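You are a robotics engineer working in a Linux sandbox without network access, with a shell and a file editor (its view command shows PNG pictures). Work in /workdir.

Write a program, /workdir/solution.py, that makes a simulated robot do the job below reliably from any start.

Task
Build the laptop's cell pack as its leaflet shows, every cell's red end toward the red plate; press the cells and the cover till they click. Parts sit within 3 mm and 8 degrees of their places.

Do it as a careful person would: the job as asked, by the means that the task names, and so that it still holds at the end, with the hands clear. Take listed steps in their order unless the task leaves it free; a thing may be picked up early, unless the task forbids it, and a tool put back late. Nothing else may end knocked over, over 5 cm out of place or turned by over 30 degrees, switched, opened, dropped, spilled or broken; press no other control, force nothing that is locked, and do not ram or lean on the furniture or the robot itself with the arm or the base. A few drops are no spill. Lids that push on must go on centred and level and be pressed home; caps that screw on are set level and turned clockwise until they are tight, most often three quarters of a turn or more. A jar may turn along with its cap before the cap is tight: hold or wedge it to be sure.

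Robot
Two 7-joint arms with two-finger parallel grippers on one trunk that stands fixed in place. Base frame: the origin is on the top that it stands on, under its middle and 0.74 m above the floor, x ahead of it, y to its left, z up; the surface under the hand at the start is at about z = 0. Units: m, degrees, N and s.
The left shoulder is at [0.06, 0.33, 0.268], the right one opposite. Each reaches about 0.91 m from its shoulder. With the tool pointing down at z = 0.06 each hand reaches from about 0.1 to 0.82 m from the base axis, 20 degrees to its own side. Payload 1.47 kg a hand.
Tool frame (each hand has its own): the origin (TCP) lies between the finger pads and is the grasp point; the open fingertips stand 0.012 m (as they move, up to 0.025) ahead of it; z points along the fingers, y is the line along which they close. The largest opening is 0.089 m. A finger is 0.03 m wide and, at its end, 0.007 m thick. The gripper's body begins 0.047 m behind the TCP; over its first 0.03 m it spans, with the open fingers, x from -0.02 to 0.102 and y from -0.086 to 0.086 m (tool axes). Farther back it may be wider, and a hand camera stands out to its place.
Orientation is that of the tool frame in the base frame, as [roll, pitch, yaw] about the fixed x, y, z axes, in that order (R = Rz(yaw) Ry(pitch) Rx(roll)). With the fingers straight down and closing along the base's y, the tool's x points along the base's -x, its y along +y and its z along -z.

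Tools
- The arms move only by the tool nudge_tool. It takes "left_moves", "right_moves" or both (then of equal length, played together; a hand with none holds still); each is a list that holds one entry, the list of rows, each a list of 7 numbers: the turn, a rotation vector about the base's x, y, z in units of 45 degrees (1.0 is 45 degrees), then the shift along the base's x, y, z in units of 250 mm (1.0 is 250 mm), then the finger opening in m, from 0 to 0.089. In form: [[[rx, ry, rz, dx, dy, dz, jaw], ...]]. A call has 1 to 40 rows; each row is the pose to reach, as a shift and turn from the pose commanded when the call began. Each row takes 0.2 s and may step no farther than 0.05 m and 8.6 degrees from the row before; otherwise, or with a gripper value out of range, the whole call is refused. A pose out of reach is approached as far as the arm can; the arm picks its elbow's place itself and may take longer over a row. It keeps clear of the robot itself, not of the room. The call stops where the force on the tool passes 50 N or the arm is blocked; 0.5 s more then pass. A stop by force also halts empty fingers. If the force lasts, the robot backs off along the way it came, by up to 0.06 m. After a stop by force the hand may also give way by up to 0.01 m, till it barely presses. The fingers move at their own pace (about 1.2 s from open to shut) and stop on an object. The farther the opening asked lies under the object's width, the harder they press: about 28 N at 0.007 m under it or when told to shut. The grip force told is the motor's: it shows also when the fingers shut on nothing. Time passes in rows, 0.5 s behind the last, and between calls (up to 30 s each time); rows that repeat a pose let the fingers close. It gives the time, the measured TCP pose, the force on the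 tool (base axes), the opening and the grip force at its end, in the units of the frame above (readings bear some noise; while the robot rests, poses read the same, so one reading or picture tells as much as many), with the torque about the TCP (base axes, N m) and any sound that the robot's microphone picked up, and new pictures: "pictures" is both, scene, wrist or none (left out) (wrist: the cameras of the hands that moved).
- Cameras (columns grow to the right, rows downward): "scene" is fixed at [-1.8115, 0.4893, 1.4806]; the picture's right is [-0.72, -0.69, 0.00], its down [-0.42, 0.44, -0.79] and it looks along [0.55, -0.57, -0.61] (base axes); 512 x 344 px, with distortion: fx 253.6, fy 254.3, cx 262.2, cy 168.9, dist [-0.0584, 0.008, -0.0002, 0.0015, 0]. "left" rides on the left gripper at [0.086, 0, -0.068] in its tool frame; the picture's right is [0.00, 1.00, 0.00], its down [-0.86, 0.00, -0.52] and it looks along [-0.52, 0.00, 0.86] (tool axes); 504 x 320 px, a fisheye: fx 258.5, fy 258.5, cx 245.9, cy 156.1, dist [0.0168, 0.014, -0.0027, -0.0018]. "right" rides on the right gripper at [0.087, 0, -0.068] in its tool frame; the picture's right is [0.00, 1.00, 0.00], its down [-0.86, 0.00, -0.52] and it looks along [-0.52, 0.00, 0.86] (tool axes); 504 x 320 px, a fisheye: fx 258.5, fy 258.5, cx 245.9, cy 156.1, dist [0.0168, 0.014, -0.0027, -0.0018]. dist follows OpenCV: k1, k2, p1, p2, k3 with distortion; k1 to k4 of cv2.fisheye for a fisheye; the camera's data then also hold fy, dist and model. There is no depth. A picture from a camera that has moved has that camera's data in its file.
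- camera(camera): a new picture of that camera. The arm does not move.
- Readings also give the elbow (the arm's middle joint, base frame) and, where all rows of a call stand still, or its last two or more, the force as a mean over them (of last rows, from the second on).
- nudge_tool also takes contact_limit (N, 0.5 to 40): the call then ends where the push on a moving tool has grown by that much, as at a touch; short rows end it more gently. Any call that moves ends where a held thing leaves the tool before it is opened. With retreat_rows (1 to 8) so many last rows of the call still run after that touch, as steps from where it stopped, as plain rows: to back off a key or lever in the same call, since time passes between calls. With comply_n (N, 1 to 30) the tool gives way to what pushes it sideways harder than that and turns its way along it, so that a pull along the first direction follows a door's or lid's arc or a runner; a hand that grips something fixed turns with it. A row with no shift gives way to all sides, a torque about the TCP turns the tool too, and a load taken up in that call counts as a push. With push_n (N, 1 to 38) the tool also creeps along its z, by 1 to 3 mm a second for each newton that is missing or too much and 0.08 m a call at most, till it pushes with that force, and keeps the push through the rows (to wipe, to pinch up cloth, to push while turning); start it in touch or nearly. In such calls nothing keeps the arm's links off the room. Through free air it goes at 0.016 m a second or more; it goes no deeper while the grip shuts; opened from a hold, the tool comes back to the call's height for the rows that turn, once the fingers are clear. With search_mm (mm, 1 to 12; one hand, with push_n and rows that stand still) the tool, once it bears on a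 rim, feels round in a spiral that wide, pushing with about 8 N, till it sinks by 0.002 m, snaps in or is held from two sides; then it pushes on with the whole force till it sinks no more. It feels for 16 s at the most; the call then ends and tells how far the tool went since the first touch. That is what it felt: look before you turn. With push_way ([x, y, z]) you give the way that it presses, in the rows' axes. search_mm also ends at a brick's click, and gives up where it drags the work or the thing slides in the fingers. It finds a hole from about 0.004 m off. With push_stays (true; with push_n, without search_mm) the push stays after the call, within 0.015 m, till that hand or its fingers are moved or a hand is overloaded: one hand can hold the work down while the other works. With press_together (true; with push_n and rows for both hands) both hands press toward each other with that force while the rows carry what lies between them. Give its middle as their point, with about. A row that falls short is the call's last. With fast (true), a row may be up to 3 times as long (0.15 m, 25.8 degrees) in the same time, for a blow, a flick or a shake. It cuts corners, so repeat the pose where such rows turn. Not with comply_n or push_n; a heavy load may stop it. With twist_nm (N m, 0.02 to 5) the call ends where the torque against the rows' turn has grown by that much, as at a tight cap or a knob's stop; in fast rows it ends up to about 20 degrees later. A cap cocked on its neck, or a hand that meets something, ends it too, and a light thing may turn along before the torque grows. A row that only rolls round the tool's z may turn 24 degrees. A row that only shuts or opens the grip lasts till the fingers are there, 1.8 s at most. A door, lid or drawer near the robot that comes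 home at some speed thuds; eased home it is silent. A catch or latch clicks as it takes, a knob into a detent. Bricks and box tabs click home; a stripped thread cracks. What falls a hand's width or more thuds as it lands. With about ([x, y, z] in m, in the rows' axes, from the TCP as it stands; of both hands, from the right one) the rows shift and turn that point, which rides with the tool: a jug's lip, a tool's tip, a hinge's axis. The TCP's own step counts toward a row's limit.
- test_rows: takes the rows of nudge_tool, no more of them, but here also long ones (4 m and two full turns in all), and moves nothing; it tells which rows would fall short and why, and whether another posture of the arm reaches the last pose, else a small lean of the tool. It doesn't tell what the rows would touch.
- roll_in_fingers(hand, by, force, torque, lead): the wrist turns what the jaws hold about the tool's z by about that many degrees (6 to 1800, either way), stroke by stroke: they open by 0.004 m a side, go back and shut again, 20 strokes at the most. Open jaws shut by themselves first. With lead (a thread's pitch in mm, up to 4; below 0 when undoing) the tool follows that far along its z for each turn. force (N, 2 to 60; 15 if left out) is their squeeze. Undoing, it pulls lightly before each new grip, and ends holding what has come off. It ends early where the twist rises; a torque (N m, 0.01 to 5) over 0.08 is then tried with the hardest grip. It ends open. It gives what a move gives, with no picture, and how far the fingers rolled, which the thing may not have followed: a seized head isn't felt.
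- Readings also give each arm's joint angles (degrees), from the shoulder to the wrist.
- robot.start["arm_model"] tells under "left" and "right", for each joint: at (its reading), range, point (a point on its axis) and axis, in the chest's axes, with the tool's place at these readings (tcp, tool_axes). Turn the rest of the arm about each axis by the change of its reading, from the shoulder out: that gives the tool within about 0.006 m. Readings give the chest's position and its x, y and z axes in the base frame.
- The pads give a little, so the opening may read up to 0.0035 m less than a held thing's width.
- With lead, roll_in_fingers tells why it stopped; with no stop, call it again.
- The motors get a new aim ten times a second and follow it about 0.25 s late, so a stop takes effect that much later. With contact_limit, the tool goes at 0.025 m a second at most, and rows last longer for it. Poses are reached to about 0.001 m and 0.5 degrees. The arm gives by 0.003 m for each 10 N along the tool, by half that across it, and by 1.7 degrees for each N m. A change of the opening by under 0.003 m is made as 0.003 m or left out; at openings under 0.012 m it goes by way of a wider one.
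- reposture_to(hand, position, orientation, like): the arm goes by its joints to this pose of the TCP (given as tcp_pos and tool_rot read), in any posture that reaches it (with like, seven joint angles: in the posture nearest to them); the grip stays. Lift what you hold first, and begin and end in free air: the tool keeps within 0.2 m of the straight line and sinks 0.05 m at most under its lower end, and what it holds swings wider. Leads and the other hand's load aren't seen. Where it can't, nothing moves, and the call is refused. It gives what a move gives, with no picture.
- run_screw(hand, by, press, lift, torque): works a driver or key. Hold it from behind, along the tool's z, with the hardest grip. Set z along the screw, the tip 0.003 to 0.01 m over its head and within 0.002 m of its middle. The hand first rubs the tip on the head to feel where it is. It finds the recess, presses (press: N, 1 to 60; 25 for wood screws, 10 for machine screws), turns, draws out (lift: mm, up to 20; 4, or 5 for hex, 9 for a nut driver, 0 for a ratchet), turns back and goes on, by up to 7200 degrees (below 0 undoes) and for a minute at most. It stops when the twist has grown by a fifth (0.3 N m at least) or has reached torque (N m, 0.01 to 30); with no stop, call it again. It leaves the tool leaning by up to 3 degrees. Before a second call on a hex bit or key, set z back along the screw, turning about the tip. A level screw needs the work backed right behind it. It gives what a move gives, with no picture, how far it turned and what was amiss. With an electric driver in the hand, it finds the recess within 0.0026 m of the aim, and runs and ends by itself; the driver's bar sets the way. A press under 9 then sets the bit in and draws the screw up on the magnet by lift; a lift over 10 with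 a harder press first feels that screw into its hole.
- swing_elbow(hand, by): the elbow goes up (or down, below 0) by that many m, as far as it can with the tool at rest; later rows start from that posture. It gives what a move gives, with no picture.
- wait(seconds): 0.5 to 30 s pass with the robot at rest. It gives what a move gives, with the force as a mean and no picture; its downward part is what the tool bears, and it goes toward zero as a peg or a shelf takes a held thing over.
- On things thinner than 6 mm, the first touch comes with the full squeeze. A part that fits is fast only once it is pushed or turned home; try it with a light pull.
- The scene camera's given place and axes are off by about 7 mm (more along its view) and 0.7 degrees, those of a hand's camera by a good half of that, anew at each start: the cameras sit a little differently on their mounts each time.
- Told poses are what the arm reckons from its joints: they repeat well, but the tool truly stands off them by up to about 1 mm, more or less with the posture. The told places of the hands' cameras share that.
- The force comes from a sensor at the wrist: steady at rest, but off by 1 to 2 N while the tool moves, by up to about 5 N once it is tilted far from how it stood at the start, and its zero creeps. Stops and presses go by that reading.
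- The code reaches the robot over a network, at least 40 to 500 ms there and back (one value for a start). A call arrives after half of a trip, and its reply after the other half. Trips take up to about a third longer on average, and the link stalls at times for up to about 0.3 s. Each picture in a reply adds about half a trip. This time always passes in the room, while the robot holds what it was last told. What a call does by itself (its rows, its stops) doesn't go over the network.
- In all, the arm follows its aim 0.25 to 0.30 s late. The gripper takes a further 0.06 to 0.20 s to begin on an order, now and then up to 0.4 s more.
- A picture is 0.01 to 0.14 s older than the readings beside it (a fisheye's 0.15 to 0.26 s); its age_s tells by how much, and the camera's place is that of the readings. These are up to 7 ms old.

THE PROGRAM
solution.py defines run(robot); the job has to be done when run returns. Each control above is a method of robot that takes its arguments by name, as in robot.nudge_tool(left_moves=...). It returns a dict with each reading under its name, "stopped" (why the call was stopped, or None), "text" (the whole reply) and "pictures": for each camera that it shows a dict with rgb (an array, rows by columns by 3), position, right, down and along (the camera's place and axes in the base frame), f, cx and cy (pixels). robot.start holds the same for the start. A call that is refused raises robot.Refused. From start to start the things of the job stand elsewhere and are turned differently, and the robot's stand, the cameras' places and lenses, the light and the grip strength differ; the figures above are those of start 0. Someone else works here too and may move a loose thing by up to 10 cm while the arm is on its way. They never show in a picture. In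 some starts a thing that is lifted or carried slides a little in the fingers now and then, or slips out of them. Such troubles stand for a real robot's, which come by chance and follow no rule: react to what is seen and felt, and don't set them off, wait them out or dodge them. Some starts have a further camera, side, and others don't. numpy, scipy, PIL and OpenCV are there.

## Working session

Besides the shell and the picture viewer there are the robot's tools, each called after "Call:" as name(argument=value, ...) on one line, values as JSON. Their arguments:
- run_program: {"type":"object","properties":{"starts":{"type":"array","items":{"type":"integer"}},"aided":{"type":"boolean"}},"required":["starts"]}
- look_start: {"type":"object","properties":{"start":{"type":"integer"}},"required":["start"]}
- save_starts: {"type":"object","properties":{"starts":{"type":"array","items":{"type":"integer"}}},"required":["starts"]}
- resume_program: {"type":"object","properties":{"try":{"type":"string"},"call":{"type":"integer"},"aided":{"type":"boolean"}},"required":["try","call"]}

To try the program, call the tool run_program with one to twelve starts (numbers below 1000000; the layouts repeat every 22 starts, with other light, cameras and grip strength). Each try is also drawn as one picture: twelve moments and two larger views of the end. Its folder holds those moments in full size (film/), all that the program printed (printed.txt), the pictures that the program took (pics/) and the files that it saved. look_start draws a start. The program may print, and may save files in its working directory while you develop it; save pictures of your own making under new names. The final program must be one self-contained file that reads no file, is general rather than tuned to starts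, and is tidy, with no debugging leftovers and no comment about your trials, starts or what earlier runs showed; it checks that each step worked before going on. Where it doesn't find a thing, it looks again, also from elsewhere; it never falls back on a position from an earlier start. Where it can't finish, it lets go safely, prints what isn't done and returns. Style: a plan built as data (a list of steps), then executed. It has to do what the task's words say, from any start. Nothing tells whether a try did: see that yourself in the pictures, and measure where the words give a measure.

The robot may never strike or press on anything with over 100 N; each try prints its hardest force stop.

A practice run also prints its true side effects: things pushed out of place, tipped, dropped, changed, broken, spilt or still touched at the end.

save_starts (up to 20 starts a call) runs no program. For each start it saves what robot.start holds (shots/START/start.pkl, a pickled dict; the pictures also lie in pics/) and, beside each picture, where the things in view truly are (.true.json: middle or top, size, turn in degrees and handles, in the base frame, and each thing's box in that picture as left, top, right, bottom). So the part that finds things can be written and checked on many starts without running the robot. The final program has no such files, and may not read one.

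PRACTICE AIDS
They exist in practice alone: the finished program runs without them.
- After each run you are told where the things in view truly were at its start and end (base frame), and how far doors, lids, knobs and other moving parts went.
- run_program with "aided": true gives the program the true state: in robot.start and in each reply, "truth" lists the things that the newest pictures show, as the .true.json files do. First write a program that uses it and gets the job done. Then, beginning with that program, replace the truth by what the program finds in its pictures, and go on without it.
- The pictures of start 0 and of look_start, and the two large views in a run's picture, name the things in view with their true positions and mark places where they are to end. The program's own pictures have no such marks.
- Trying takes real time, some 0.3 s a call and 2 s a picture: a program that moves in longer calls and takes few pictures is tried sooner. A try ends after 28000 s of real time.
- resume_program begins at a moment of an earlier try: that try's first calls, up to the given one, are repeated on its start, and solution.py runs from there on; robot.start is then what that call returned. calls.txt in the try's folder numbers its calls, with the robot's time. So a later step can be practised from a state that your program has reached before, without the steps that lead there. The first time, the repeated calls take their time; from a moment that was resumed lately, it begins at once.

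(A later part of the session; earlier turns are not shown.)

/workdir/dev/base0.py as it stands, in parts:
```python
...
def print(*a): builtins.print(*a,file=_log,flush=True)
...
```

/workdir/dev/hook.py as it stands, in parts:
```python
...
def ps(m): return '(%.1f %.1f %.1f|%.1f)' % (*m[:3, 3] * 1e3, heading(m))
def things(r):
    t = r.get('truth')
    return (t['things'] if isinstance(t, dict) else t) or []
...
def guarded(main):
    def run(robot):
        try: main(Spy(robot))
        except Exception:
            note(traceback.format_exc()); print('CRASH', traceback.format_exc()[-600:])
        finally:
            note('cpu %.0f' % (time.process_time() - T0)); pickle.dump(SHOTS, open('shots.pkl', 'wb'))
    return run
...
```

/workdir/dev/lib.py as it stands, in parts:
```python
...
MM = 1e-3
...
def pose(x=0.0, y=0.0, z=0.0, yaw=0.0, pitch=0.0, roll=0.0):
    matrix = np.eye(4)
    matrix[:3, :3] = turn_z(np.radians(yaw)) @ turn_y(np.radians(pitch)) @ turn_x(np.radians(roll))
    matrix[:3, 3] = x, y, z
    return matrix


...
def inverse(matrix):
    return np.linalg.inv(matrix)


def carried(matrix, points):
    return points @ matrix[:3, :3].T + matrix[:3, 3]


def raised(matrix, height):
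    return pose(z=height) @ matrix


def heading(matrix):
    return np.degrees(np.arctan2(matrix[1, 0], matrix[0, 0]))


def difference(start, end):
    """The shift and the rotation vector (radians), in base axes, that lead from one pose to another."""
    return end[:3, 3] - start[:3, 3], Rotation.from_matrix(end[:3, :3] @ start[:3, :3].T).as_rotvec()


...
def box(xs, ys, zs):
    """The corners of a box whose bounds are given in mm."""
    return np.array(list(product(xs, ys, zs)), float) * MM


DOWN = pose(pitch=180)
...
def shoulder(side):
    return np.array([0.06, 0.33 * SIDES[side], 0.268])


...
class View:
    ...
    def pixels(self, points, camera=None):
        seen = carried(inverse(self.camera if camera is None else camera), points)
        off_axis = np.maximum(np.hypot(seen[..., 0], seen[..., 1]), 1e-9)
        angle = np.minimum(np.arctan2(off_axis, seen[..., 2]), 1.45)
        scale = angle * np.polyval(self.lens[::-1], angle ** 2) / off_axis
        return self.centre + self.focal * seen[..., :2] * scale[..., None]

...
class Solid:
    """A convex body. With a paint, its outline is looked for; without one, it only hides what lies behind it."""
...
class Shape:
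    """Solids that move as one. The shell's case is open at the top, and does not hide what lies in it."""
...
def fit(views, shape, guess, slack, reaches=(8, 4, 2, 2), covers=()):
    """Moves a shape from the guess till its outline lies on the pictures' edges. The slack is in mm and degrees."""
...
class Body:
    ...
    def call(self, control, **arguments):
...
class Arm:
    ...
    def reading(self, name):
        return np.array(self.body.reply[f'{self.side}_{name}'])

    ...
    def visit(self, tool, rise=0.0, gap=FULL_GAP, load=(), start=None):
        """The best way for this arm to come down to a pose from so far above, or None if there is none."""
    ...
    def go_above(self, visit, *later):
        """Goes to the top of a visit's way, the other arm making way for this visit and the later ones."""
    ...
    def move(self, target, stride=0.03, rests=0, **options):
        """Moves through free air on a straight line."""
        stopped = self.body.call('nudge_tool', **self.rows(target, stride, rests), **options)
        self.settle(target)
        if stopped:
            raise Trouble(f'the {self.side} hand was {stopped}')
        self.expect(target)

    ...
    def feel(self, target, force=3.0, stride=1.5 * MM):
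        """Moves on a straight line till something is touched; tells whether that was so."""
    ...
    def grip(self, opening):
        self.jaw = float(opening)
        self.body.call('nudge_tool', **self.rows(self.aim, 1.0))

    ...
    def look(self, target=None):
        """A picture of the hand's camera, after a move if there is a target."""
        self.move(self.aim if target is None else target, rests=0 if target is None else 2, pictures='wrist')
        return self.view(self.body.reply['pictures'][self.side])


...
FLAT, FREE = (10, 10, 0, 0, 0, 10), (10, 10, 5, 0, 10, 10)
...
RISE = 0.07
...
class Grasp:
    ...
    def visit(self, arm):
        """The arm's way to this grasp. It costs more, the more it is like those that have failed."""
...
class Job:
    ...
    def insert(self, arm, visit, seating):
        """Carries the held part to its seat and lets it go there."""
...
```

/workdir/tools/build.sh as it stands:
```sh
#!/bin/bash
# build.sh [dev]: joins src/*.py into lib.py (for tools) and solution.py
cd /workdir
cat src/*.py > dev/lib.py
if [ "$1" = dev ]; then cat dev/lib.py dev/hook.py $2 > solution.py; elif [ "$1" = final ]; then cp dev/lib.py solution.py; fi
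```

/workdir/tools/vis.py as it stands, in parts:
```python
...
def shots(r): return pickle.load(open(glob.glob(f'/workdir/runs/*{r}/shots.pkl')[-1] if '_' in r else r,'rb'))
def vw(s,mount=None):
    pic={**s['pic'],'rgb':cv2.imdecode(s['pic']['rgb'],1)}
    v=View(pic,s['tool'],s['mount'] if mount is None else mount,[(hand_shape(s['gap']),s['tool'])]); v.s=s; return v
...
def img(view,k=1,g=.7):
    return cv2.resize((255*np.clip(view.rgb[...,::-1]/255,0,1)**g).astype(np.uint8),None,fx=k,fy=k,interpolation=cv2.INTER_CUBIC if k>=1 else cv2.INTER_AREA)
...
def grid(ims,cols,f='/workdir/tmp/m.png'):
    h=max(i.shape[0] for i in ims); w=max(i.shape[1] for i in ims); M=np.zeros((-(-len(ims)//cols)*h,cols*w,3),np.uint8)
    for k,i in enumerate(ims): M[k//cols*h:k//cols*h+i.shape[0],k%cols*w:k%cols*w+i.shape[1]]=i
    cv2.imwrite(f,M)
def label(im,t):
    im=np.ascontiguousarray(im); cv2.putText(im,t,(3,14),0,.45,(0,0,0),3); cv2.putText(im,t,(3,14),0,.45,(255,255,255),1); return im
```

Call:
run_program(starts=[24,28,34,14,15,16], aided=true)

```text
start 24: the program ran to its end; ended at 949 s after 513 calls; force stops 0; side effects: none; picture: runs/031_start24/film.png
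truly, at the start (base frame, m): lower battery shell middle [0.213, 0.349, 0.006], turned -98.0 degrees; black contact plate middle [0.358, 0.498, 0.014], turned -87.0 degrees; white contact plate middle [0.354, 0.578, 0.014], turned -87.0 degrees; white contact plate middle [0.361, 0.458, 0.014], turned -87.0 degrees; red contact plate middle [0.356, 0.538, 0.014], turned -87.0 degrees; green guard board middle [0.354, 0.102, 0.014], turned -98.0 degrees; green lithium cell middle [0.17, 0.54, 0.009], turned -18.0 degrees; green lithium cell middle [0.457, 0.525, 0.009], turned -18.0 degrees; green lithium cell middle [0.482, 0.331, 0.009], turned -65.0 degrees; green lithium cell middle [0.338, 0.223, 0.009], turned 17.0 degrees; green lithium cell middle [0.143, 0.151, 0.009], turned -124.0 degrees; green lithium cell middle [0.226, 0.228, 0.009], turned -5.0 degrees; battery cover middle [0.466, 0.07, 0.01], turned -94.0 degrees; pink cell rest middle [0.258, 0.55, 0.004], turned -90.0 degrees; letter y keycap middle [0.326, -0.052, 0.006], turned 80.0 degrees; pink board rack middle [0.354, 0.102, 0.006], turned -98.0 degrees
truly, at the end (base frame, m): lower battery shell middle [0.253, 0.362, 0.006], turned -86.0 degrees; black contact plate middle [0.244, 0.465, 0.011], turned -85.0 degrees; white contact plate middle [0.249, 0.396, 0.011], turned -86.0 degrees; white contact plate middle [0.254, 0.328, 0.011], turned -85.0 degrees; red contact plate middle [0.259, 0.258, 0.011], turned -86.0 degrees; green guard board middle [0.277, 0.364, 0.012], turned -86.0 degrees; green lithium cell middle [0.257, 0.432, 0.012], turned -86.0 degrees; green lithium cell middle [0.24, 0.361, 0.012], turned -85.0 degrees; green lithium cell middle [0.235, 0.43, 0.012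], turned -86.0 degrees; green lithium cell middle [0.262, 0.363, 0.012], turned -86.0 degrees; green lithium cell middle [0.267, 0.294, 0.012], turned -86.0 degrees; green lithium cell middle [0.245, 0.292, 0.012], turned -86.0 degrees; battery cover middle [0.253, 0.362, 0.015], turned -86.0 degrees
shell: the shell is not where it was
guard board: the guard board does not go in
cell 5: the left hand was stopped in row 2 (left hand): the held thing left the tool; the commanded pose is now the measured one
The pack is built.

start 28: the program ran to its end; ended at 916 s after 440 calls; force stops 0; side effects: none; picture: runs/031_start28/film.png
truly, at the start (base frame, m): lower battery shell middle [0.197, 0.356, 0.006], turned -100.0 degrees; black contact plate middle [0.367, 0.559, 0.014], turned -112.0 degrees; white contact plate middle [0.397, 0.633, 0.014], turned -112.0 degrees; white contact plate middle [0.352, 0.522, 0.014], turned -112.0 degrees; red contact plate middle [0.382, 0.596, 0.014], turned -112.0 degrees; green guard board middle [0.38, 0.072, 0.014], turned -89.0 degrees; green lithium cell middle [0.219, 0.705, 0.009], turned -104.0 degrees; green lithium cell middle [0.446, 0.415, 0.009], turned -168.0 degrees; green lithium cell middle [0.139, 0.526, 0.014], turned -26.0 degrees; green lithium cell middle [0.41, 0.172, 0.009], turned -11.0 degrees; green lithium cell middle [0.169, 0.158, 0.009], turned -116.0 degrees; green lithium cell middle [0.162, 0.003, 0.009], turned -56.0 degrees; battery cover middle [0.331, 0.33, 0.01], turned -74.0 degrees; pink board rack middle [0.38, 0.072, 0.006], turned -89.0 degrees; letter y keycap middle [0.326, -0.052, 0.006], turned 80.0 degrees; pink cell rest middle [0.161, 0.571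, 0.004], turned -116.0 degrees
truly, at the end (base frame, m): lower battery shell middle [0.23, 0.354, 0.006], turned -89.0 degrees; black contact plate middle [0.227, 0.458, 0.011], turned -89.0 degrees; white contact plate middle [0.227, 0.388, 0.011], turned -88.0 degrees; white contact plate middle [0.229, 0.32, 0.011], turned -89.0 degrees; red contact plate middle [0.231, 0.25, 0.011], turned -89.0 degrees; green guard board middle [0.254, 0.354, 0.012], turned -89.0 degrees; green lithium cell middle [0.238, 0.423, 0.012], turned -89.0 degrees; green lithium cell middle [0.217, 0.353, 0.012], turned -89.0 degrees; green lithium cell middle [0.216, 0.422, 0.012], turned -88.0 degrees; green lithium cell middle [0.24, 0.354, 0.012], turned -89.0 degrees; green lithium cell middle [0.241, 0.285, 0.012], turned -89.0 degrees; green lithium cell middle [0.219, 0.284, 0.012], turned -89.0 degrees; battery cover middle [0.23, 0.354, 0.015], turned -89.0 degrees
shell: the shell is not where it was
The pack is built.

start 34: the program ran to its end; ended at 306 s after 146 calls; force stops 0; side effects: none; picture: runs/031_start34/film.png
truly, at the start (base frame, m): lower battery shell middle [0.267, -0.083, 0.006], turned -89.0 degrees; black contact plate middle [0.352, 0.167, 0.014], turned -88.0 degrees; white contact plate middle [0.35, 0.247, 0.014], turned -88.0 degrees; white contact plate middle [0.354, 0.127, 0.014], turned -88.0 degrees; red contact plate middle [0.351, 0.207, 0.014], turned -88.0 degrees; green guard board middle [0.347, -0.296, 0.014], turned -72.0 degrees; green lithium cell middle [0.096, 0.19, 0.009], turned 86.0 degrees; green lithium cell middle [0.186, -0.022, 0.009], turned 96.0 degrees; green lithium cell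 middle [0.135, -0.14, 0.009], turned 17.0 degrees; green lithium cell middle [0.451, -0.256, 0.009], turned 83.0 degrees; green lithium cell middle [0.349, -0.399, 0.009], turned 15.0 degrees; green lithium cell middle [0.192, -0.27, 0.013], turned 172.0 degrees; battery cover middle [0.352, -0.065, 0.01], turned -88.0 degrees; battery leaflet middle [0.508, 0.041, 0.133], turned -89.0 degrees; pink board rack middle [0.347, -0.296, 0.006], turned -72.0 degrees; pink plate rack middle [0.352, 0.187, 0.006], turned -88.0 degrees
truly, at the end (base frame, m): lower battery shell middle [0.265, -0.082, 0.006], turned -89.0 degrees; black contact plate middle [0.263, 0.021, 0.011], turned -89.0 degrees; white contact plate middle [0.375, 0.108, 0.004], turned 92.0 degrees; white contact plate middle [0.264, -0.117, 0.011], turned -89.0 degrees; red contact plate middle [0.265, -0.186, 0.011], turned -89.0 degrees; green guard board middle [0.347, -0.296, 0.014], turned -72.0 degrees; green lithium cell middle [0.096, 0.19, 0.009], turned 86.0 degrees; green lithium cell middle [0.186, -0.022, 0.009], turned 96.0 degrees; green lithium cell middle [0.135, -0.14, 0.009], turned 17.0 degrees; green lithium cell middle [0.451, -0.256, 0.009], turned 83.0 degrees; green lithium cell middle [0.349, -0.399, 0.009], turned 15.0 degrees; green lithium cell middle [0.192, -0.27, 0.013], turned 172.0 degrees; battery cover middle [0.352, -0.065, 0.01], turned -88.0 degrees; pink plate rack middle [0.352, 0.188, 0.006], turned -88.0 degrees; pink cell rest middle [0.258, 0.15, 0.004], turned -90.0 degrees
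second white plate: the left arm was stopped on its way: stopped (left hand): the held thing left the tool; the commanded pose is now the measured one
second white plate: no white plate was found
second white plate: no white plate was found
second white plate: no white plate was found
second white plate: no white plate was found
second white plate: no white plate was found
second white plate: no white plate was found
second white plate: no white plate was found
second white plate: no white plate was found
second white plate: no white plate was found
second white plate: no white plate was found
second white plate: no white plate was found
Not done: second white plate, guard board, cell 1, cell 2, cell 3, cell 4, cell 5, cell 6, cover

start 14: the program ran to its end; ended at 656 s after 367 calls; force stops 0; side effects: none; picture: runs/031_start14/film.png
truly, at the start (base frame, m): lower battery shell middle [0.148, 0.023, 0.006], turned 83.0 degrees; black contact plate middle [0.429, 0.13, 0.014], turned -100.0 degrees; white contact plate middle [0.443, 0.209, 0.014], turned -100.0 degrees; white contact plate middle [0.422, 0.091, 0.014], turned -100.0 degrees; red contact plate middle [0.436, 0.169, 0.014], turned -100.0 degrees; green guard board middle [0.426, -0.269, 0.014], turned -76.0 degrees; green lithium cell middle [0.198, 0.197, 0.012], turned -20.0 degrees; green lithium cell middle [0.223, -0.062, 0.009], turned 75.0 degrees; green lithium cell middle [0.458, -0.123, 0.009], turned -111.0 degrees; green lithium cell middle [0.115, -0.211, 0.009], turned 99.0 degrees; green lithium cell middle [0.374, -0.217, 0.009], turned -79.0 degrees; green lithium cell middle [0.169, -0.152, 0.009], turned -120.0 degrees; battery cover middle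 [0.318, -0.057, 0.01], turned -72.0 degrees; pink plate rack middle [0.432, 0.15, 0.006], turned -100.0 degrees; pink cell rest middle [0.26, 0.166, 0.004], turned -90.0 degrees; pink board rack middle [0.426, -0.269, 0.006], turned -76.0 degrees
truly, at the end (base frame, m): lower battery shell middle [0.148, 0.019, 0.006], turned 82.0 degrees; green guard board middle [0.125, 0.023, 0.012], turned 82.0 degrees; green lithium cell middle [0.148, 0.089, 0.012], turned 82.0 degrees; green lithium cell middle [0.139, 0.021, 0.012], turned 82.0 degrees; green lithium cell middle [0.17, 0.086, 0.012], turned 83.0 degrees; green lithium cell middle [0.151, -0.051, 0.012], turned 82.0 degrees; green lithium cell middle [0.161, 0.018, 0.012], turned 81.0 degrees; green lithium cell middle [0.129, -0.048, 0.012], turned 82.0 degrees; battery cover middle [0.148, 0.019, 0.015], turned 82.0 degrees; pink plate rack middle [0.432, 0.15, 0.006], turned -100.0 degrees; pink cell rest middle [0.26, 0.166, 0.004], turned -90.0 degrees
The pack is built.

start 15: the program ran to its end; ended at 195 s after 83 calls; force stops 0; side effects: none; picture: runs/031_start15/film.png
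truly, at the start (base frame, m): lower battery shell middle [0.218, 0.01, 0.006], turned 82.0 degrees; black contact plate middle [0.387, 0.232, 0.014], turned -89.0 degrees; white contact plate middle [0.386, 0.312, 0.014], turned -89.0 degrees; white contact plate middle [0.387, 0.192, 0.014], turned -89.0 degrees; red contact plate middle [0.386, 0.272, 0.014], turned -89.0 degrees; green guard board middle [0.36, -0.204, 0.014], turned -84.0 degrees; green lithium cell middle [0.244, 0.32, 0.014], turned -11.0 degrees; green lithium cell middle [0.442, 0.078, 0.009], turned -165.0 degrees; green lithium cell middle [0.055, 0.161, 0.009], turned -121.0 degrees; green lithium cell middle [0.476, -0.159, 0.009], turned -40.0 degrees; green lithium cell middle [0.311, -0.305, 0.009], turned -13.0 degrees; green lithium cell middle [0.163, -0.207, 0.009], turned -41.0 degrees; battery cover middle [0.329, 0.019, 0.01], turned -87.0 degrees; battery leaflet middle [0.594, 0.106, 0.133], turned -91.0 degrees; pink board rack middle [0.36, -0.204, 0.006], turned -84.0 degrees; pink plate rack middle [0.386, 0.252, 0.006], turned -89.0 degrees
truly, at the end (base frame, m): lower battery shell middle [0.218, 0.01, 0.006], turned 82.0 degrees; black contact plate middle [0.387, 0.232, 0.014], turned -89.0 degrees; white contact plate middle [0.386, 0.312, 0.014], turned -89.0 degrees; white contact plate middle [0.387, 0.192, 0.014], turned -89.0 degrees; red contact plate middle [0.187, 0.114, 0.008], turned 172.0 degrees; green guard board middle [0.36, -0.204, 0.014], turned -84.0 degrees; green lithium cell middle [0.244, 0.32, 0.014], turned -11.0 degrees; green lithium cell middle [0.442, 0.078, 0.009], turned -165.0 degrees; green lithium cell middle [0.055, 0.161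, 0.009], turned -121.0 degrees; green lithium cell middle [0.476, -0.159, 0.009], turned -40.0 degrees; green lithium cell middle [0.311, -0.305, 0.009], turned -13.0 degrees; green lithium cell middle [0.163, -0.207, 0.009], turned -41.0 degrees; battery cover middle [0.329, 0.019, 0.01], turned -87.0 degrees; pink plate rack middle [0.386, 0.252, 0.006], turned -89.0 degrees; pink board rack middle [0.36, -0.204, 0.006], turned -84.0 degrees; letter y keycap middle [0.326, -0.352, 0.006], turned 80.0 degrees
red plate: the left arm was stopped on its way: stopped (left hand): the held thing left the tool; the commanded pose is now the measured one
red plate: the red plate does not lie in its seat
red plate: no red plate was found
red plate: no red plate was found
red plate: no red plate was found
red plate: no red plate was found
red plate: no red plate was found
red plate: no red plate was found
red plate: no red plate was found
red plate: no red plate was found
red plate: no red plate was found
red plate: no red plate was found
Not done: red plate, black plate, first white plate, second white plate, guard board, cell 1, cell 2, cell 3, cell 4, cell 5, cell 6, cover

start 16: the program ran to its end; ended at 218 s after 106 calls; force stops 0; side effects: none; picture: runs/031_start16/film.png
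truly, at the start (base frame, m): lower battery shell middle [0.162, 0.014, 0.006], turned -48.0 degrees; black contact plate middle [0.355, 0.218, 0.014], turned -87.0 degrees; white contact plate middle [0.351, 0.298, 0.014], turned -87.0 degrees; white contact plate middle [0.356, 0.178, 0.014], turned -87.0 degrees; red contact plate middle [0.353, 0.258, 0.014], turned -87.0 degrees; green guard board middle [0.321, -0.214, 0.014], turned -86.0 degrees; green lithium cell middle [0.35, 0.391, 0.009], turned 102.0 degrees; green lithium cell middle [0.433, 0.249, 0.009], turned 92.0 degrees; green lithium cell middle [0.453, 0.143, 0.009], turned 88.0 degrees; green lithium cell middle [0.446, 0.044, 0.009], turned 98.0 degrees; green lithium cell middle [0.506, -0.208, 0.009], turned -177.0 degrees; green lithium cell middle [0.158, -0.222, 0.014], turned 140.0 degrees; battery cover middle [0.369, 0.005, 0.01], turned -89.0 degrees; battery leaflet middle [0.625, 0.135, 0.133], turned -94.0 degrees; pink plate rack middle [0.354, 0.238, 0.006], turned -87.0 degrees; pink cell rest middle [0.258, 0.25, 0.004], turned -90.0 degrees
truly, at the end (base frame, m): lower battery shell middle [0.162, 0.014, 0.006], turned -48.0 degrees; black contact plate middle [0.355, 0.218, 0.014], turned -88.0 degrees; white contact plate middle [0.351, 0.298, 0.014], turned -87.0 degrees; white contact plate middle [0.356, 0.178, 0.014], turned -87.0 degrees; red contact plate middle [0.229, -0.064, 0.011], turned -48.0 degrees; green guard board middle [0.321, -0.214, 0.014], turned -86.0 degrees; green lithium cell middle [0.35, 0.391, 0.009], turned 102.0 degrees; green lithium cell middle [0.433, 0.249, 0.009], turned 92.0 degrees; green lithium cell middle [0.453, 0.143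, 0.009], turned 88.0 degrees; green lithium cell middle [0.446, 0.044, 0.009], turned 98.0 degrees; green lithium cell middle [0.506, -0.208, 0.009], turned -177.0 degrees; green lithium cell middle [0.158, -0.222, 0.014], turned 140.0 degrees; battery cover middle [0.369, 0.005, 0.01], turned -89.0 degrees
black plate: the right hand was stopped in row 3 (right hand): the held thing left the tool; the commanded pose is now the measured one
black plate: no black plate was found
black plate: no black plate was found
black plate: no black plate was found
black plate: no black plate was found
black plate: no black plate was found
black plate: no black plate was found
black plate: no black plate was found
black plate: no black plate was found
black plate: no black plate was found
black plate: no black plate was found
black plate: no black plate was found
Not done: black plate, first white plate, second white plate, guard board, cell 1, cell 2, cell 3, cell 4, cell 5, cell 6, cover
```

```bash
cd /workdir && for r in 34 15 16; do f=runs/031_start$r/log.txt; n=$(grep -n '!! STOP' $f | head -1 | cut -d: -f1); echo "--- $r"; sed -n "$((n-8)),$((n+16))p" $f | cut -c1-150 | grep -v '^!!'; done
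```

```text
--- 34
   track white plate True (350.6 247.7 13.8|2.1) p-0.0 ERR[0.6 -0.4 -0.2|0.1] tilt0 0.76/184
  #116 t262 nud l d[  0.18  -0.2  -12.  ] r0.0 n1 -> [349.9 248.4  61. ] g18.0 F[0.  0.3 0.2]  
  #117 t265 nud l d[  0.    -0.04 -20.  ] r0.0 n7 lim4 -> [350.6 248.2  41.2] g18.0 F[0.4 0.1 0. ]  
  #118 t266 nud l d[0. 0. 0.] r0.0 n1 -> [350.6 248.2  41.3] g3.3 F[0.3 0.2 0. ]  
  #119 t268 nud l d[ 0.  0. 15.] r0.0 n3 -> [351.  248.2  56.5] g3.3 F[ 0.1  0.4 -0.3]  
  #120 t269 nud l d[ 0.  0. 55.] r0.0 n2 -> [349.6 248.5 111.4] g3.3 F[0.4 0.8 0.4]  
 insert
  #121 t271 rep l J[ 32  -6  12 144   1  43  46] off 18 -> [334.   60.  115.3] g0.0 F[2.3 1.7 0.2]  STOP stopped (left hand): the held thing left the 
  #122 t272 nud l d[0. 0. 0.] r0.0 n1 -> [335.4  63.5 115.1] g0.0 F[ 0.2  0.6 -0.1]  
  #123 t274 nud l d[0. 0. 0.] r0.0 n1 -> [335.4  63.4 115.1] g12.8 F[ 0.2  0.5 -0.3]  
 recover
== STEP second white plate cpu 31
  #124 t276 rep l J[ 22  -9   0 146   0  43  25] off 3 -> [401.9 189.1 120.1] g12.8 F[ 0.   0.1 -0.2]  
  #125 t278 nud l d[0. 0. 0.] r0.0 n1 PIC36 -> [402.4 189.9 120. ] g12.8 F[0.  0.3 0.1]  
   track plate rack True (351.6 188.2 0.0|92.3) p-0.0 ERR[0.3 0.4 0.0|-179.7] tilt0 1.00/91
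   racked []
== STEP second white plate cpu 31
  #126 t279 rep l J[ 22  -9   0 146   0  43  25] off 3 -> [401.2 190.  120.2] g12.8 F[-0.1  0.3  0.2]  
  #127 t280 nud l d[0. 0. 0.] r0.0 n1 PIC37 -> [401.2 190.  120.2] g12.8 F[-0.1  0.3  0.2]  
   track plate rack True (351.1 187.9 0.0|92.7) p-0.0 ERR[-0.1 0.9 0.0|-179.3] tilt0 0.97/91
   racked []
--- 15
   track red plate True (386.9 272.7 13.8|1.7) p-0.0 ERR[0.9 0.6 -0.2|0.7] tilt0 0.84/184
  #49 t140 nud l d[  0.05  -0.24 -12.01] r0.4 n1 -> [386.9 272.9  61.3] g18.0 F[0.4 0.2 0.3]  
  #50 t143 nud l d[  0.   0. -20.] r0.0 n7 lim4 -> [386.9 272.9  40.9] g18.0 F[0.1 0.3 0.3]  
  #51 t144 nud l d[0. 0. 0.] r0.0 n1 -> [386.9 272.9  41. ] g2.7 F[0.1 0.2 0. ]  
  #52 t146 nud l d[ 0.  0. 15.] r0.0 n3 -> [386.9 272.8  56.4] g2.7 F[0.  0.4 0.2]  
  #53 t147 nud l d[ 0.  0. 55.] r0.0 n2 -> [387.1 272.5 110.8] g2.7 F[0.4 0.1 0.1]  
 insert
  #54 t152 rep l J[  48  -27    4  164    2   43 -137] off 1 -> [235.2 111.8 108.1] g0.0 F[0.3 0.1 0.2]  STOP stopped (left hand): the held thing left
  #55 t153 nud l d[0. 0. 0.] r0.0 n1 -> [235.3 111.8 108.1] g0.0 F[0.4 0.1 0.2]  
  #56 t154 nud l d[0. 0. 0.] r0.0 n1 -> [235.3 111.8 108.1] g12.9 F[0.3 0.1 0.1]  
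== STEP red plate cpu 32
 press_home
   over left (103.5 -2.0 44.6|90.0) lean 0
  #57 t156 nud l d[ -0.69  -0.01 -33.91] r0.4 n4 PIC23 -> [233.6 111.8  74.2] g12.9 F[0.2 0.3 0.2]  
   track shell True (219.4 9.2 0.0|82.9) p-0.0 ERR[-0.6 -1.4 0.0|0.9] tilt0 0.86/321
  #58 t158 nud l d[ 0.37 -0.38 -5.  ] r0.2 n1 -> [234.1 111.7  69.3] g12.9 F[0.6 0.2 0.2]  
  #59 t159 nud l d[0. 0. 0.] r0.0 n1 -> [234.4 112.1  69.4] g0.0 F[ 0.3 -0.1  0.1]  
  #60 t163 nud l d[  0.   0. -29.] r0.0 n15 lim3 -> [234.4 111.6  39.8] g0.0 F[0.5 0.3 0.1]  
  #61 t165 nud l d[ 0.22 -0.03  9.3 ] r0.3 n2 -> [234.5 111.7  49.2] g0.0 F[0.2 0.6 0.1]  
  #62 t166 nud l d[ 0.   0.  50.8] r0.0 n2 -> [234.  111.8 100.4] g0.0 F[ 0.7  0.1 -0.4]  
 recover
== STEP red plate cpu 32
--- 16
   track black plate True (354.5 217.9 13.8|2.3) p-0.0 ERR[-0.5 -0.1 -0.2|-0.7] tilt0 0.65/92
  #75 t178 nud r d[  0.61  -0.31 -38.  ] r0.4 n4 PIC27 -> [354.2 218.5  72.5] g17.6 F[-0.4 -0.5 -0.1]  
   track plate rack True (354.0 237.7 0.0|92.6) p-0.0 ERR[-0.3 0.0 0.0|179.6] tilt0 0.95/212
   track black plate True (354.2 218.1 13.8|3.0) p-0.0 ERR[-0.8 0.1 -0.2|0.0] tilt0 0.67/184
  #76 t179 nud r d[ -0.31   0.2  -11.99] r0.7 n1 -> [354.6 219.2  61.1] g17.6 F[-0.6 -0.3 -0.1]  
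  #77 t181 nud r d[  0.   -0.4 -20. ] r0.0 n7 lim4 -> [354.2 218.   40.6] g17.6 F[-0.6 -0.5 -0.3]  
  #78 t182 nud r d[0. 0. 0.] r0.0 n1 -> [354.1 217.9  40.4] g2.9 F[-0.5 -0.4 -0.2]  
  #79 t184 nud r d[ 0.  0. 15.] r0.0 n3 -> [354.  218.7  55.7] g0.0 F[-0.5 -0.8 -0.5]  STOP stopped in row 3 (right hand): the held thing left the too
  #80 t185 nud r d[0. 0. 0.] r0.0 n1 -> [354.  218.7  55.6] g0.0 F[-0.5 -0.7 -0.3]  
  #81 t186 nud r d[0. 0. 0.] r0.0 n1 -> [354.  218.7  55.6] g13.0 F[-0.5 -0.6 -0.2]  
  #82 t188 nud r d[ 0.   0.  44.4] r0.0 n2 -> [353.9 218.5  99.8] g13.0 F[-0.6 -0.7 -0.2]  
 recover
== STEP black plate cpu 34
  #83 t192 rep r J[  60   34    9   88   -6   58 -112] off 4 -> [304.1 236.  119.1] g13.0 F[-0.6 -0.5 -0.2]  
  #84 t193 nud r d[0. 0. 0.] r0.0 n1 PIC28 -> [304.3 236.  119.2] g13.0 F[-0.5 -0.8 -0.1]  
   track plate rack True (354.4 238.2 0.0|92.5) p-0.0 ERR[0.2 -0.4 0.0|179.5] tilt0 0.97/92
   racked [('white plate', '(-60.0 0.0 13.8|90.0)'), ('white plate', '(60.0 0.0 13.8|90.0)')]
== STEP black plate cpu 34
  #85 t194 rep r J[  60   35    9   87   -6   58 -112] off 1 -> [304.2 237.  119.4] g13.0 F[-0.3 -0.5 -0.2]  
  #86 t195 nud r d[0. 0. 0.] r0.0 n1 PIC29 -> [304.2 236.9 119.2] g13.0 F[-0.4 -0.6 -0.3]  
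   track plate rack True (354.3 238.1 0.0|92.6) p-0.0 ERR[0.1 -0.3 0.0|179.6] tilt0 0.97/93
   racked [('white plate', '(-60.0 0.0 13.8|90.0)'), ('white plate', '(60.0 0.0 13.8|90.0)')]
```

```bash
cd /workdir && python3 - <<'EOF'
import sys; sys.path.insert(0,'/workdir/tools')
from vis import *
ims=[]
for run,name,p in (('031_start34','white',(.375,.108,.004)),('031_start15','red',(.187,.114,.008)),('031_start16','black',(.355,.218,.014))):
    S=shots(run)
    for s in (S[-1],S[-11] if run[-2:]!='15' else S[-11]):
        v=vw(s); px=v.pixels(np.array(p)); im=img(v,2)
        ims.append(label(cv2.getRectSubPix(im,(440,330),tuple(map(float,px*2))),run+' %d'%s['call']))
    print(run,[(t['name'][:5],t['centre'],t['yaw'],t['tilt'],t['size'],t['foot_top_z']) for t in S[-1]['truth'] if name in t['name'] and 'plate' in t['name']])
grid(ims[0::2]+ims[1::2],3)
EOF
```

```text
031_start34 [('white', [0.375, 0.108, 0.004], 92.0, 112, [0.003, 0.047, 0.018], [0.0, 0.009]), ('white', [0.264, -0.117, 0.011], -89.0, 1, [0.003, 0.047, 0.018], [0.003, 0.02])]
031_start15 [('red c', [0.187, 0.114, 0.008], 172.0, 83, [0.003, 0.047, 0.018], [0.0, 0.017])]
031_start16 [('black', [0.355, 0.218, 0.014], -88.0, 0, [0.003, 0.047, 0.018], [0.005, 0.023])]
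```

View /workdir/tmp/m.png

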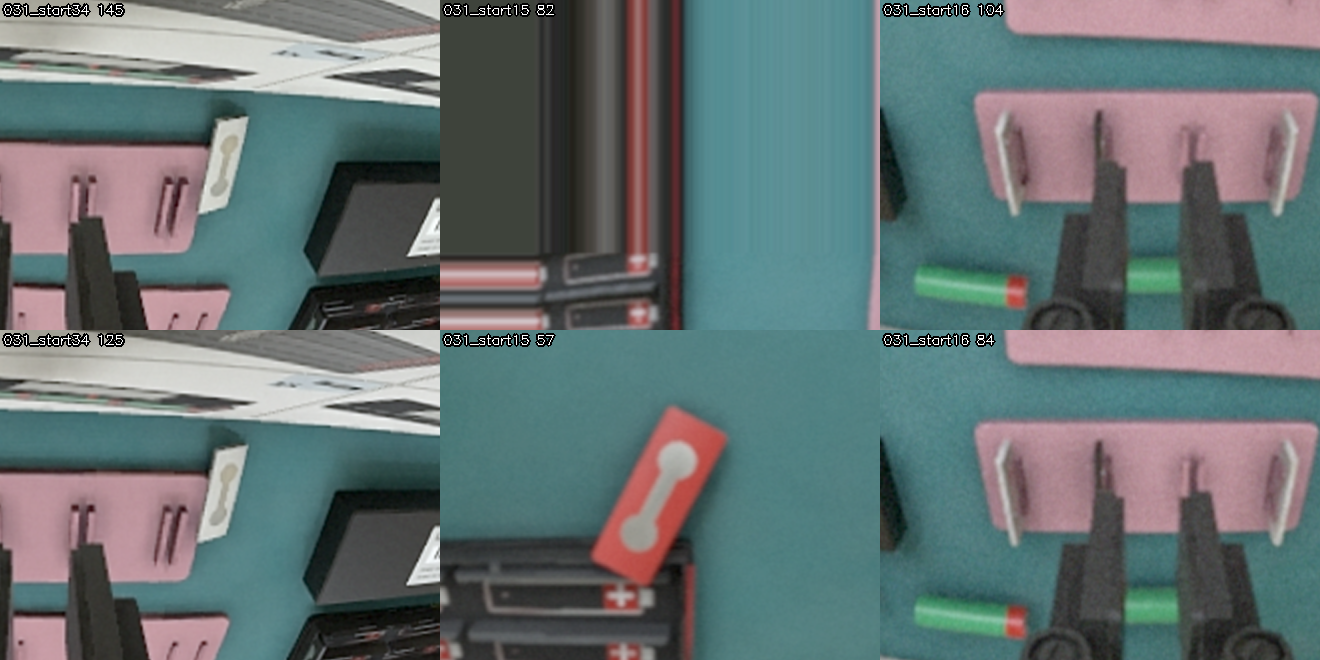

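```bash
cd /workdir && cat dev/exp9.py | head -30; sed -n '58,66p' runs/031_start15/calls.txt | cut -c1-160
cat > dev/exp10.py <<'EOF'

def upturned(arm, gap):
    tools = [pose(x, shoulder(arm.side)[1] * k, z, yaw) @ pose(pitch=65) @ pose(yaw=way)
             for x, k, z, yaw, way in product((0.35, 0.5), (0.3, 1), (0.4, 0.55), (-60, -30, 0, 30, 60), (90, -90))]
    return min(filter(None, (arm.visit(t, 0.0, gap) for t in tools)), key=lambda v: v.cost)
def tr(arm, key):
    for t in things(arm.body.reply):
        if key in t['name']: print('   ', t['name'], t['centre'], t['yaw'], t['tilt'], 'in tool', carried(inverse(arm.tool), np.array(t['centre'])) * 1e3); return t
def main(robot):
    job = Job(robot); body = job.body; L, R = body.arms; body.room.stands = [pose(.498, .108, 0, -91), pose(.5, -.6, 0, -90)]; body.room.walls = np.array([.77, .58])
    L.jaw = 0.0
    yaw = heading(L.tool)
    L.look(pose(.187, .114, .08, 82) @ DOWN); t = tr(L, 'red con'); tr(L, 'shell')
    L.move(pose(.187, .114, .05, 82) @ DOWN); L.feel(pose(.187, .114, .022, 82) @ DOWN, 2.0)
    rows = np.zeros((20, 7)); rows[:, 3] = np.linspace(-2, -40, 20) * MM / .25; rows[:, 4] = np.linspace(1, 20, 20) * MM / .25
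    body.call('nudge_tool', left_moves=[rows.tolist()], push_n=3); L.aim = L.tool
    print(ps(L.tool), L.reading('force'))
    L.move(raised(L.aim, .02)); L.look(raised(L.aim, .03)); t = tr(L, 'red con'); tr(L, 'shell')
    L.grip(.026)
    shape = Shape(Solid(box((-23.45, 23.45), (-8.8, 8.8), (-1.35, 1.35)), 'red', 1.5 * MM))
    v = L.look(); f = max((fit([v], shape, pose(*t['centre'][:2], 1.35 * MM, a), FLAT) for a in range(0, 180, 10)), key=lambda f: f.match); print('fit', ps(f.place), f.match)
    tool = min((f.place @ pose(z=.0245 - .00135, yaw=a) @ DOWN for a in (0, 180)), key=lambda m: np.linalg.norm(difference(L.tool, m)[1]))
    v = L.look(raised(tool, .03)); f = fit([v], shape, f.place, FLAT); print('fit', ps(f.place), f.match)
    tool = min((f.place @ pose(z=.0245 - .00135, yaw=a) @ DOWN for a in (0, 180)), key=lambda m: np.linalg.norm(difference(L.tool, m)[1]))
    L.move(raised(tool, .01)); print(L.feel(raised(tool, -3 * MM), 2.0, 1 * MM), ps(L.tool), L.reading('force'))
    L.grip(.008); print('gap', L.gap)
    L.move(raised(L.aim, .015), 5 * MM); L.look(raised(L.aim, .06)); print('gap', L.gap); tr(L, 'red con')
    vis = upturned(L, .02); print('up', ps(vis.tool), vis.cost, np.degrees(vis.way[0]))
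    L.go_above(vis); L.look(); print('gap', L.gap); tr(L, 'red con')
    L.grip(.024); L.look(); tr(L, 'red con')
    L.grip(0.0); L.look(); print('gap', L.gap); tr(L, 'red con')
    vis = min(filter(None, (L.visit(pose(.15, .17, .0245 + .004, a) @ DOWN, RISE, .013) for a in (0, 90, 180, 270))), key=lambda v: v.cost)
    L.go_above(vis); L.look(raised(vis.tool, .02)); tr(L, 'red con'); L.move(vis.tool, 5 * MM)
    L.grip(.012); L.look(); tr(L, 'red con'); L.move(raised(L.aim, .0075), 2 * MM); L.look(); L.grip(0.0); L.look(); print('gap', L.gap); tr(L, 'red con')
    L.look(raised(L.aim, .03)); tr(L, 'red con')
run = guarded(main)
EOF
tools/build.sh dev dev/exp10.py
```

```text
import re
def main(robot):
    job = Job(robot); body = job.body; arm = body.arms[1]; arm.jaw = 0.045
    def probe(c, ang, yaw, z, jaw):
        rs = np.r_[0.26, np.arange(0.25, 0.06, -0.005)][:40]; rows = []
        for r in rs:
            t = pose(*c, z, ang) @ pose(r, yaw=yaw) @ DOWN; s, w = difference(arm.tool, t)
            rows.append([*(np.degrees(w) / 45), *(s / .25), jaw])
        txt = robot.r.test_rows(right_moves=[np.array(rows).tolist()])['text']
        m = re.search(r'\(row (\d+): ([^;]*); short by ([\d.]+)', txt)
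        return '%3.0f%s' % ((rs[int(m[1]) - 1] + float(m[3])) * 1e3, '' if 'body' in m[2] else '?') if m else 'ok'
    for ang, yaw in ((0, -90), (0, 0), (0, 180), (-45, -90), (-90, -90), (-90, 0), (-90, 180)):
        note(ang, yaw, [probe((.06, .33), ang, yaw, z, 0.045) for z in (0.02, 0.03, 0.04, 0.05, 0.065, 0.1, 0.15)], probe((.06, .33), ang, yaw, 0.03, 0.0))
run = guarded(main)
58 157.7 s nudge_tool
59 159.2 s nudge_tool
60 163.2 s nudge_tool
61 164.6 s nudge_tool
62 166.0 s nudge_tool
63 167.7 s reposture_to
64 168.8 s nudge_tool
65 170.3 s reposture_to
66 171.5 s nudge_tool
```

Call:
resume_program(try="runs/031_start15", call=62, aided=true)

```text
start 15: the program ran to its end; ended at 239 s after 36 calls; force stops 0; side effects: pack plus is still touched; picture: runs/032_start15/film.png
truly, at the start (base frame, m): lower battery shell middle [0.218, 0.01, 0.006], turned 82.0 degrees; black contact plate middle [0.387, 0.232, 0.014], turned -89.0 degrees; white contact plate middle [0.386, 0.312, 0.014], turned -89.0 degrees; white contact plate middle [0.387, 0.192, 0.014], turned -89.0 degrees; red contact plate middle [0.386, 0.272, 0.014], turned -89.0 degrees; green guard board middle [0.36, -0.204, 0.014], turned -84.0 degrees; green lithium cell middle [0.244, 0.32, 0.014], turned -11.0 degrees; green lithium cell middle [0.442, 0.078, 0.009], turned -165.0 degrees; green lithium cell middle [0.055, 0.161, 0.009], turned -121.0 degrees; green lithium cell middle [0.476, -0.159, 0.009], turned -40.0 degrees; green lithium cell middle [0.311, -0.305, 0.009], turned -13.0 degrees; green lithium cell middle [0.163, -0.207, 0.009], turned -41.0 degrees; battery cover middle [0.329, 0.019, 0.01], turned -87.0 degrees; battery leaflet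 middle [0.594, 0.106, 0.133], turned -91.0 degrees; pink board rack middle [0.36, -0.204, 0.006], turned -84.0 degrees; pink plate rack middle [0.386, 0.252, 0.006], turned -89.0 degrees
truly, at the end (base frame, m): lower battery shell middle [0.218, 0.01, 0.006], turned 82.0 degrees; black contact plate middle [0.387, 0.232, 0.014], turned -89.0 degrees; white contact plate middle [0.386, 0.312, 0.014], turned -89.0 degrees; white contact plate middle [0.387, 0.192, 0.014], turned -89.0 degrees; red contact plate middle [0.155, 0.17, 0.04], turned 90.0 degrees; green guard board middle [0.36, -0.204, 0.014], turned -84.0 degrees; green lithium cell middle [0.244, 0.32, 0.014], turned -11.0 degrees; green lithium cell middle [0.442, 0.078, 0.009], turned -165.0 degrees; green lithium cell middle [0.055, 0.161, 0.009], turned -121.0 degrees; green lithium cell middle [0.476, -0.159, 0.009], turned -40.0 degrees; green lithium cell middle [0.311, -0.305, 0.009], turned -13.0 degrees; green lithium cell middle [0.163, -0.207, 0.009], turned -41.0 degrees; battery cover middle [0.329, 0.019, 0.01], turned -87.0 degrees; pink cell rest middle [0.266, 0.266, 0.004], turned -97.0 degrees; pink plate rack middle [0.386, 0.252, 0.006], turned -89.0 degrees; pink board rack middle [0.36, -0.204, 0.006], turned -84.0 degrees
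    red contact plate [0.187, 0.114, 0.008] 172.0 83 in tool [ 0.45  0.61 72.6 ]
    lower battery shell [0.218, 0.01, 0.006] 82.0 0 in tool [ 98.97 -44.91  74.27]
(148.3 133.0 24.3|-98.3) [ 2.1 -0.6  2.9]
    red contact plate [0.187, 0.114, 0.008] 172.0 83 in tool [ 14.85 -42.36  64.53]
    lower battery shell [0.218, 0.01, 0.006] 82.0 0 in tool [113.37 -87.88  66.2 ]
fit (186.8 111.1 1.4|158.1) 0.21739130434782608
fit (183.4 116.7 1.4|142.6) 0.49382716049382713
True (183.0 116.7 30.1|-37.1) [0.1 0.1 0.7]
gap 0.0177
gap 0.0177
    red contact plate [0.187, 0.114, 0.083] 173.0 82 in tool [ 4.7   0.09 22.2 ]
up (500.0 99.0 550.0|30.0) 0.4878428313067975 [ 14.14 -24.31  -3.38 137.66 131.28  67.34 -42.  ]
gap 0.0177
    red contact plate [0.513, 0.084, 0.559] 137.0 159 in tool [ 4.45 -0.16 21.56]
    red contact plate [0.507, 0.09, 0.543] -60.0 65 in tool [  1.48 -10.56   6.98]
gap 0.0027
    red contact plate [0.505, 0.094, 0.553] -60.0 66 in tool [1.7  0.35 7.26]
    red contact plate [0.151, 0.171, 0.041] 90.0 165 in tool [ 0.79 -0.59  7.4 ]
gap 0.0027
    red contact plate [0.155, 0.17, 0.009] 90.0 180 in tool [ 4.7   0.04 26.8 ]
    red contact plate [0.155, 0.17, 0.04] 90.0 180 in tool [ 4.7  -0.06 26.4 ]
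```

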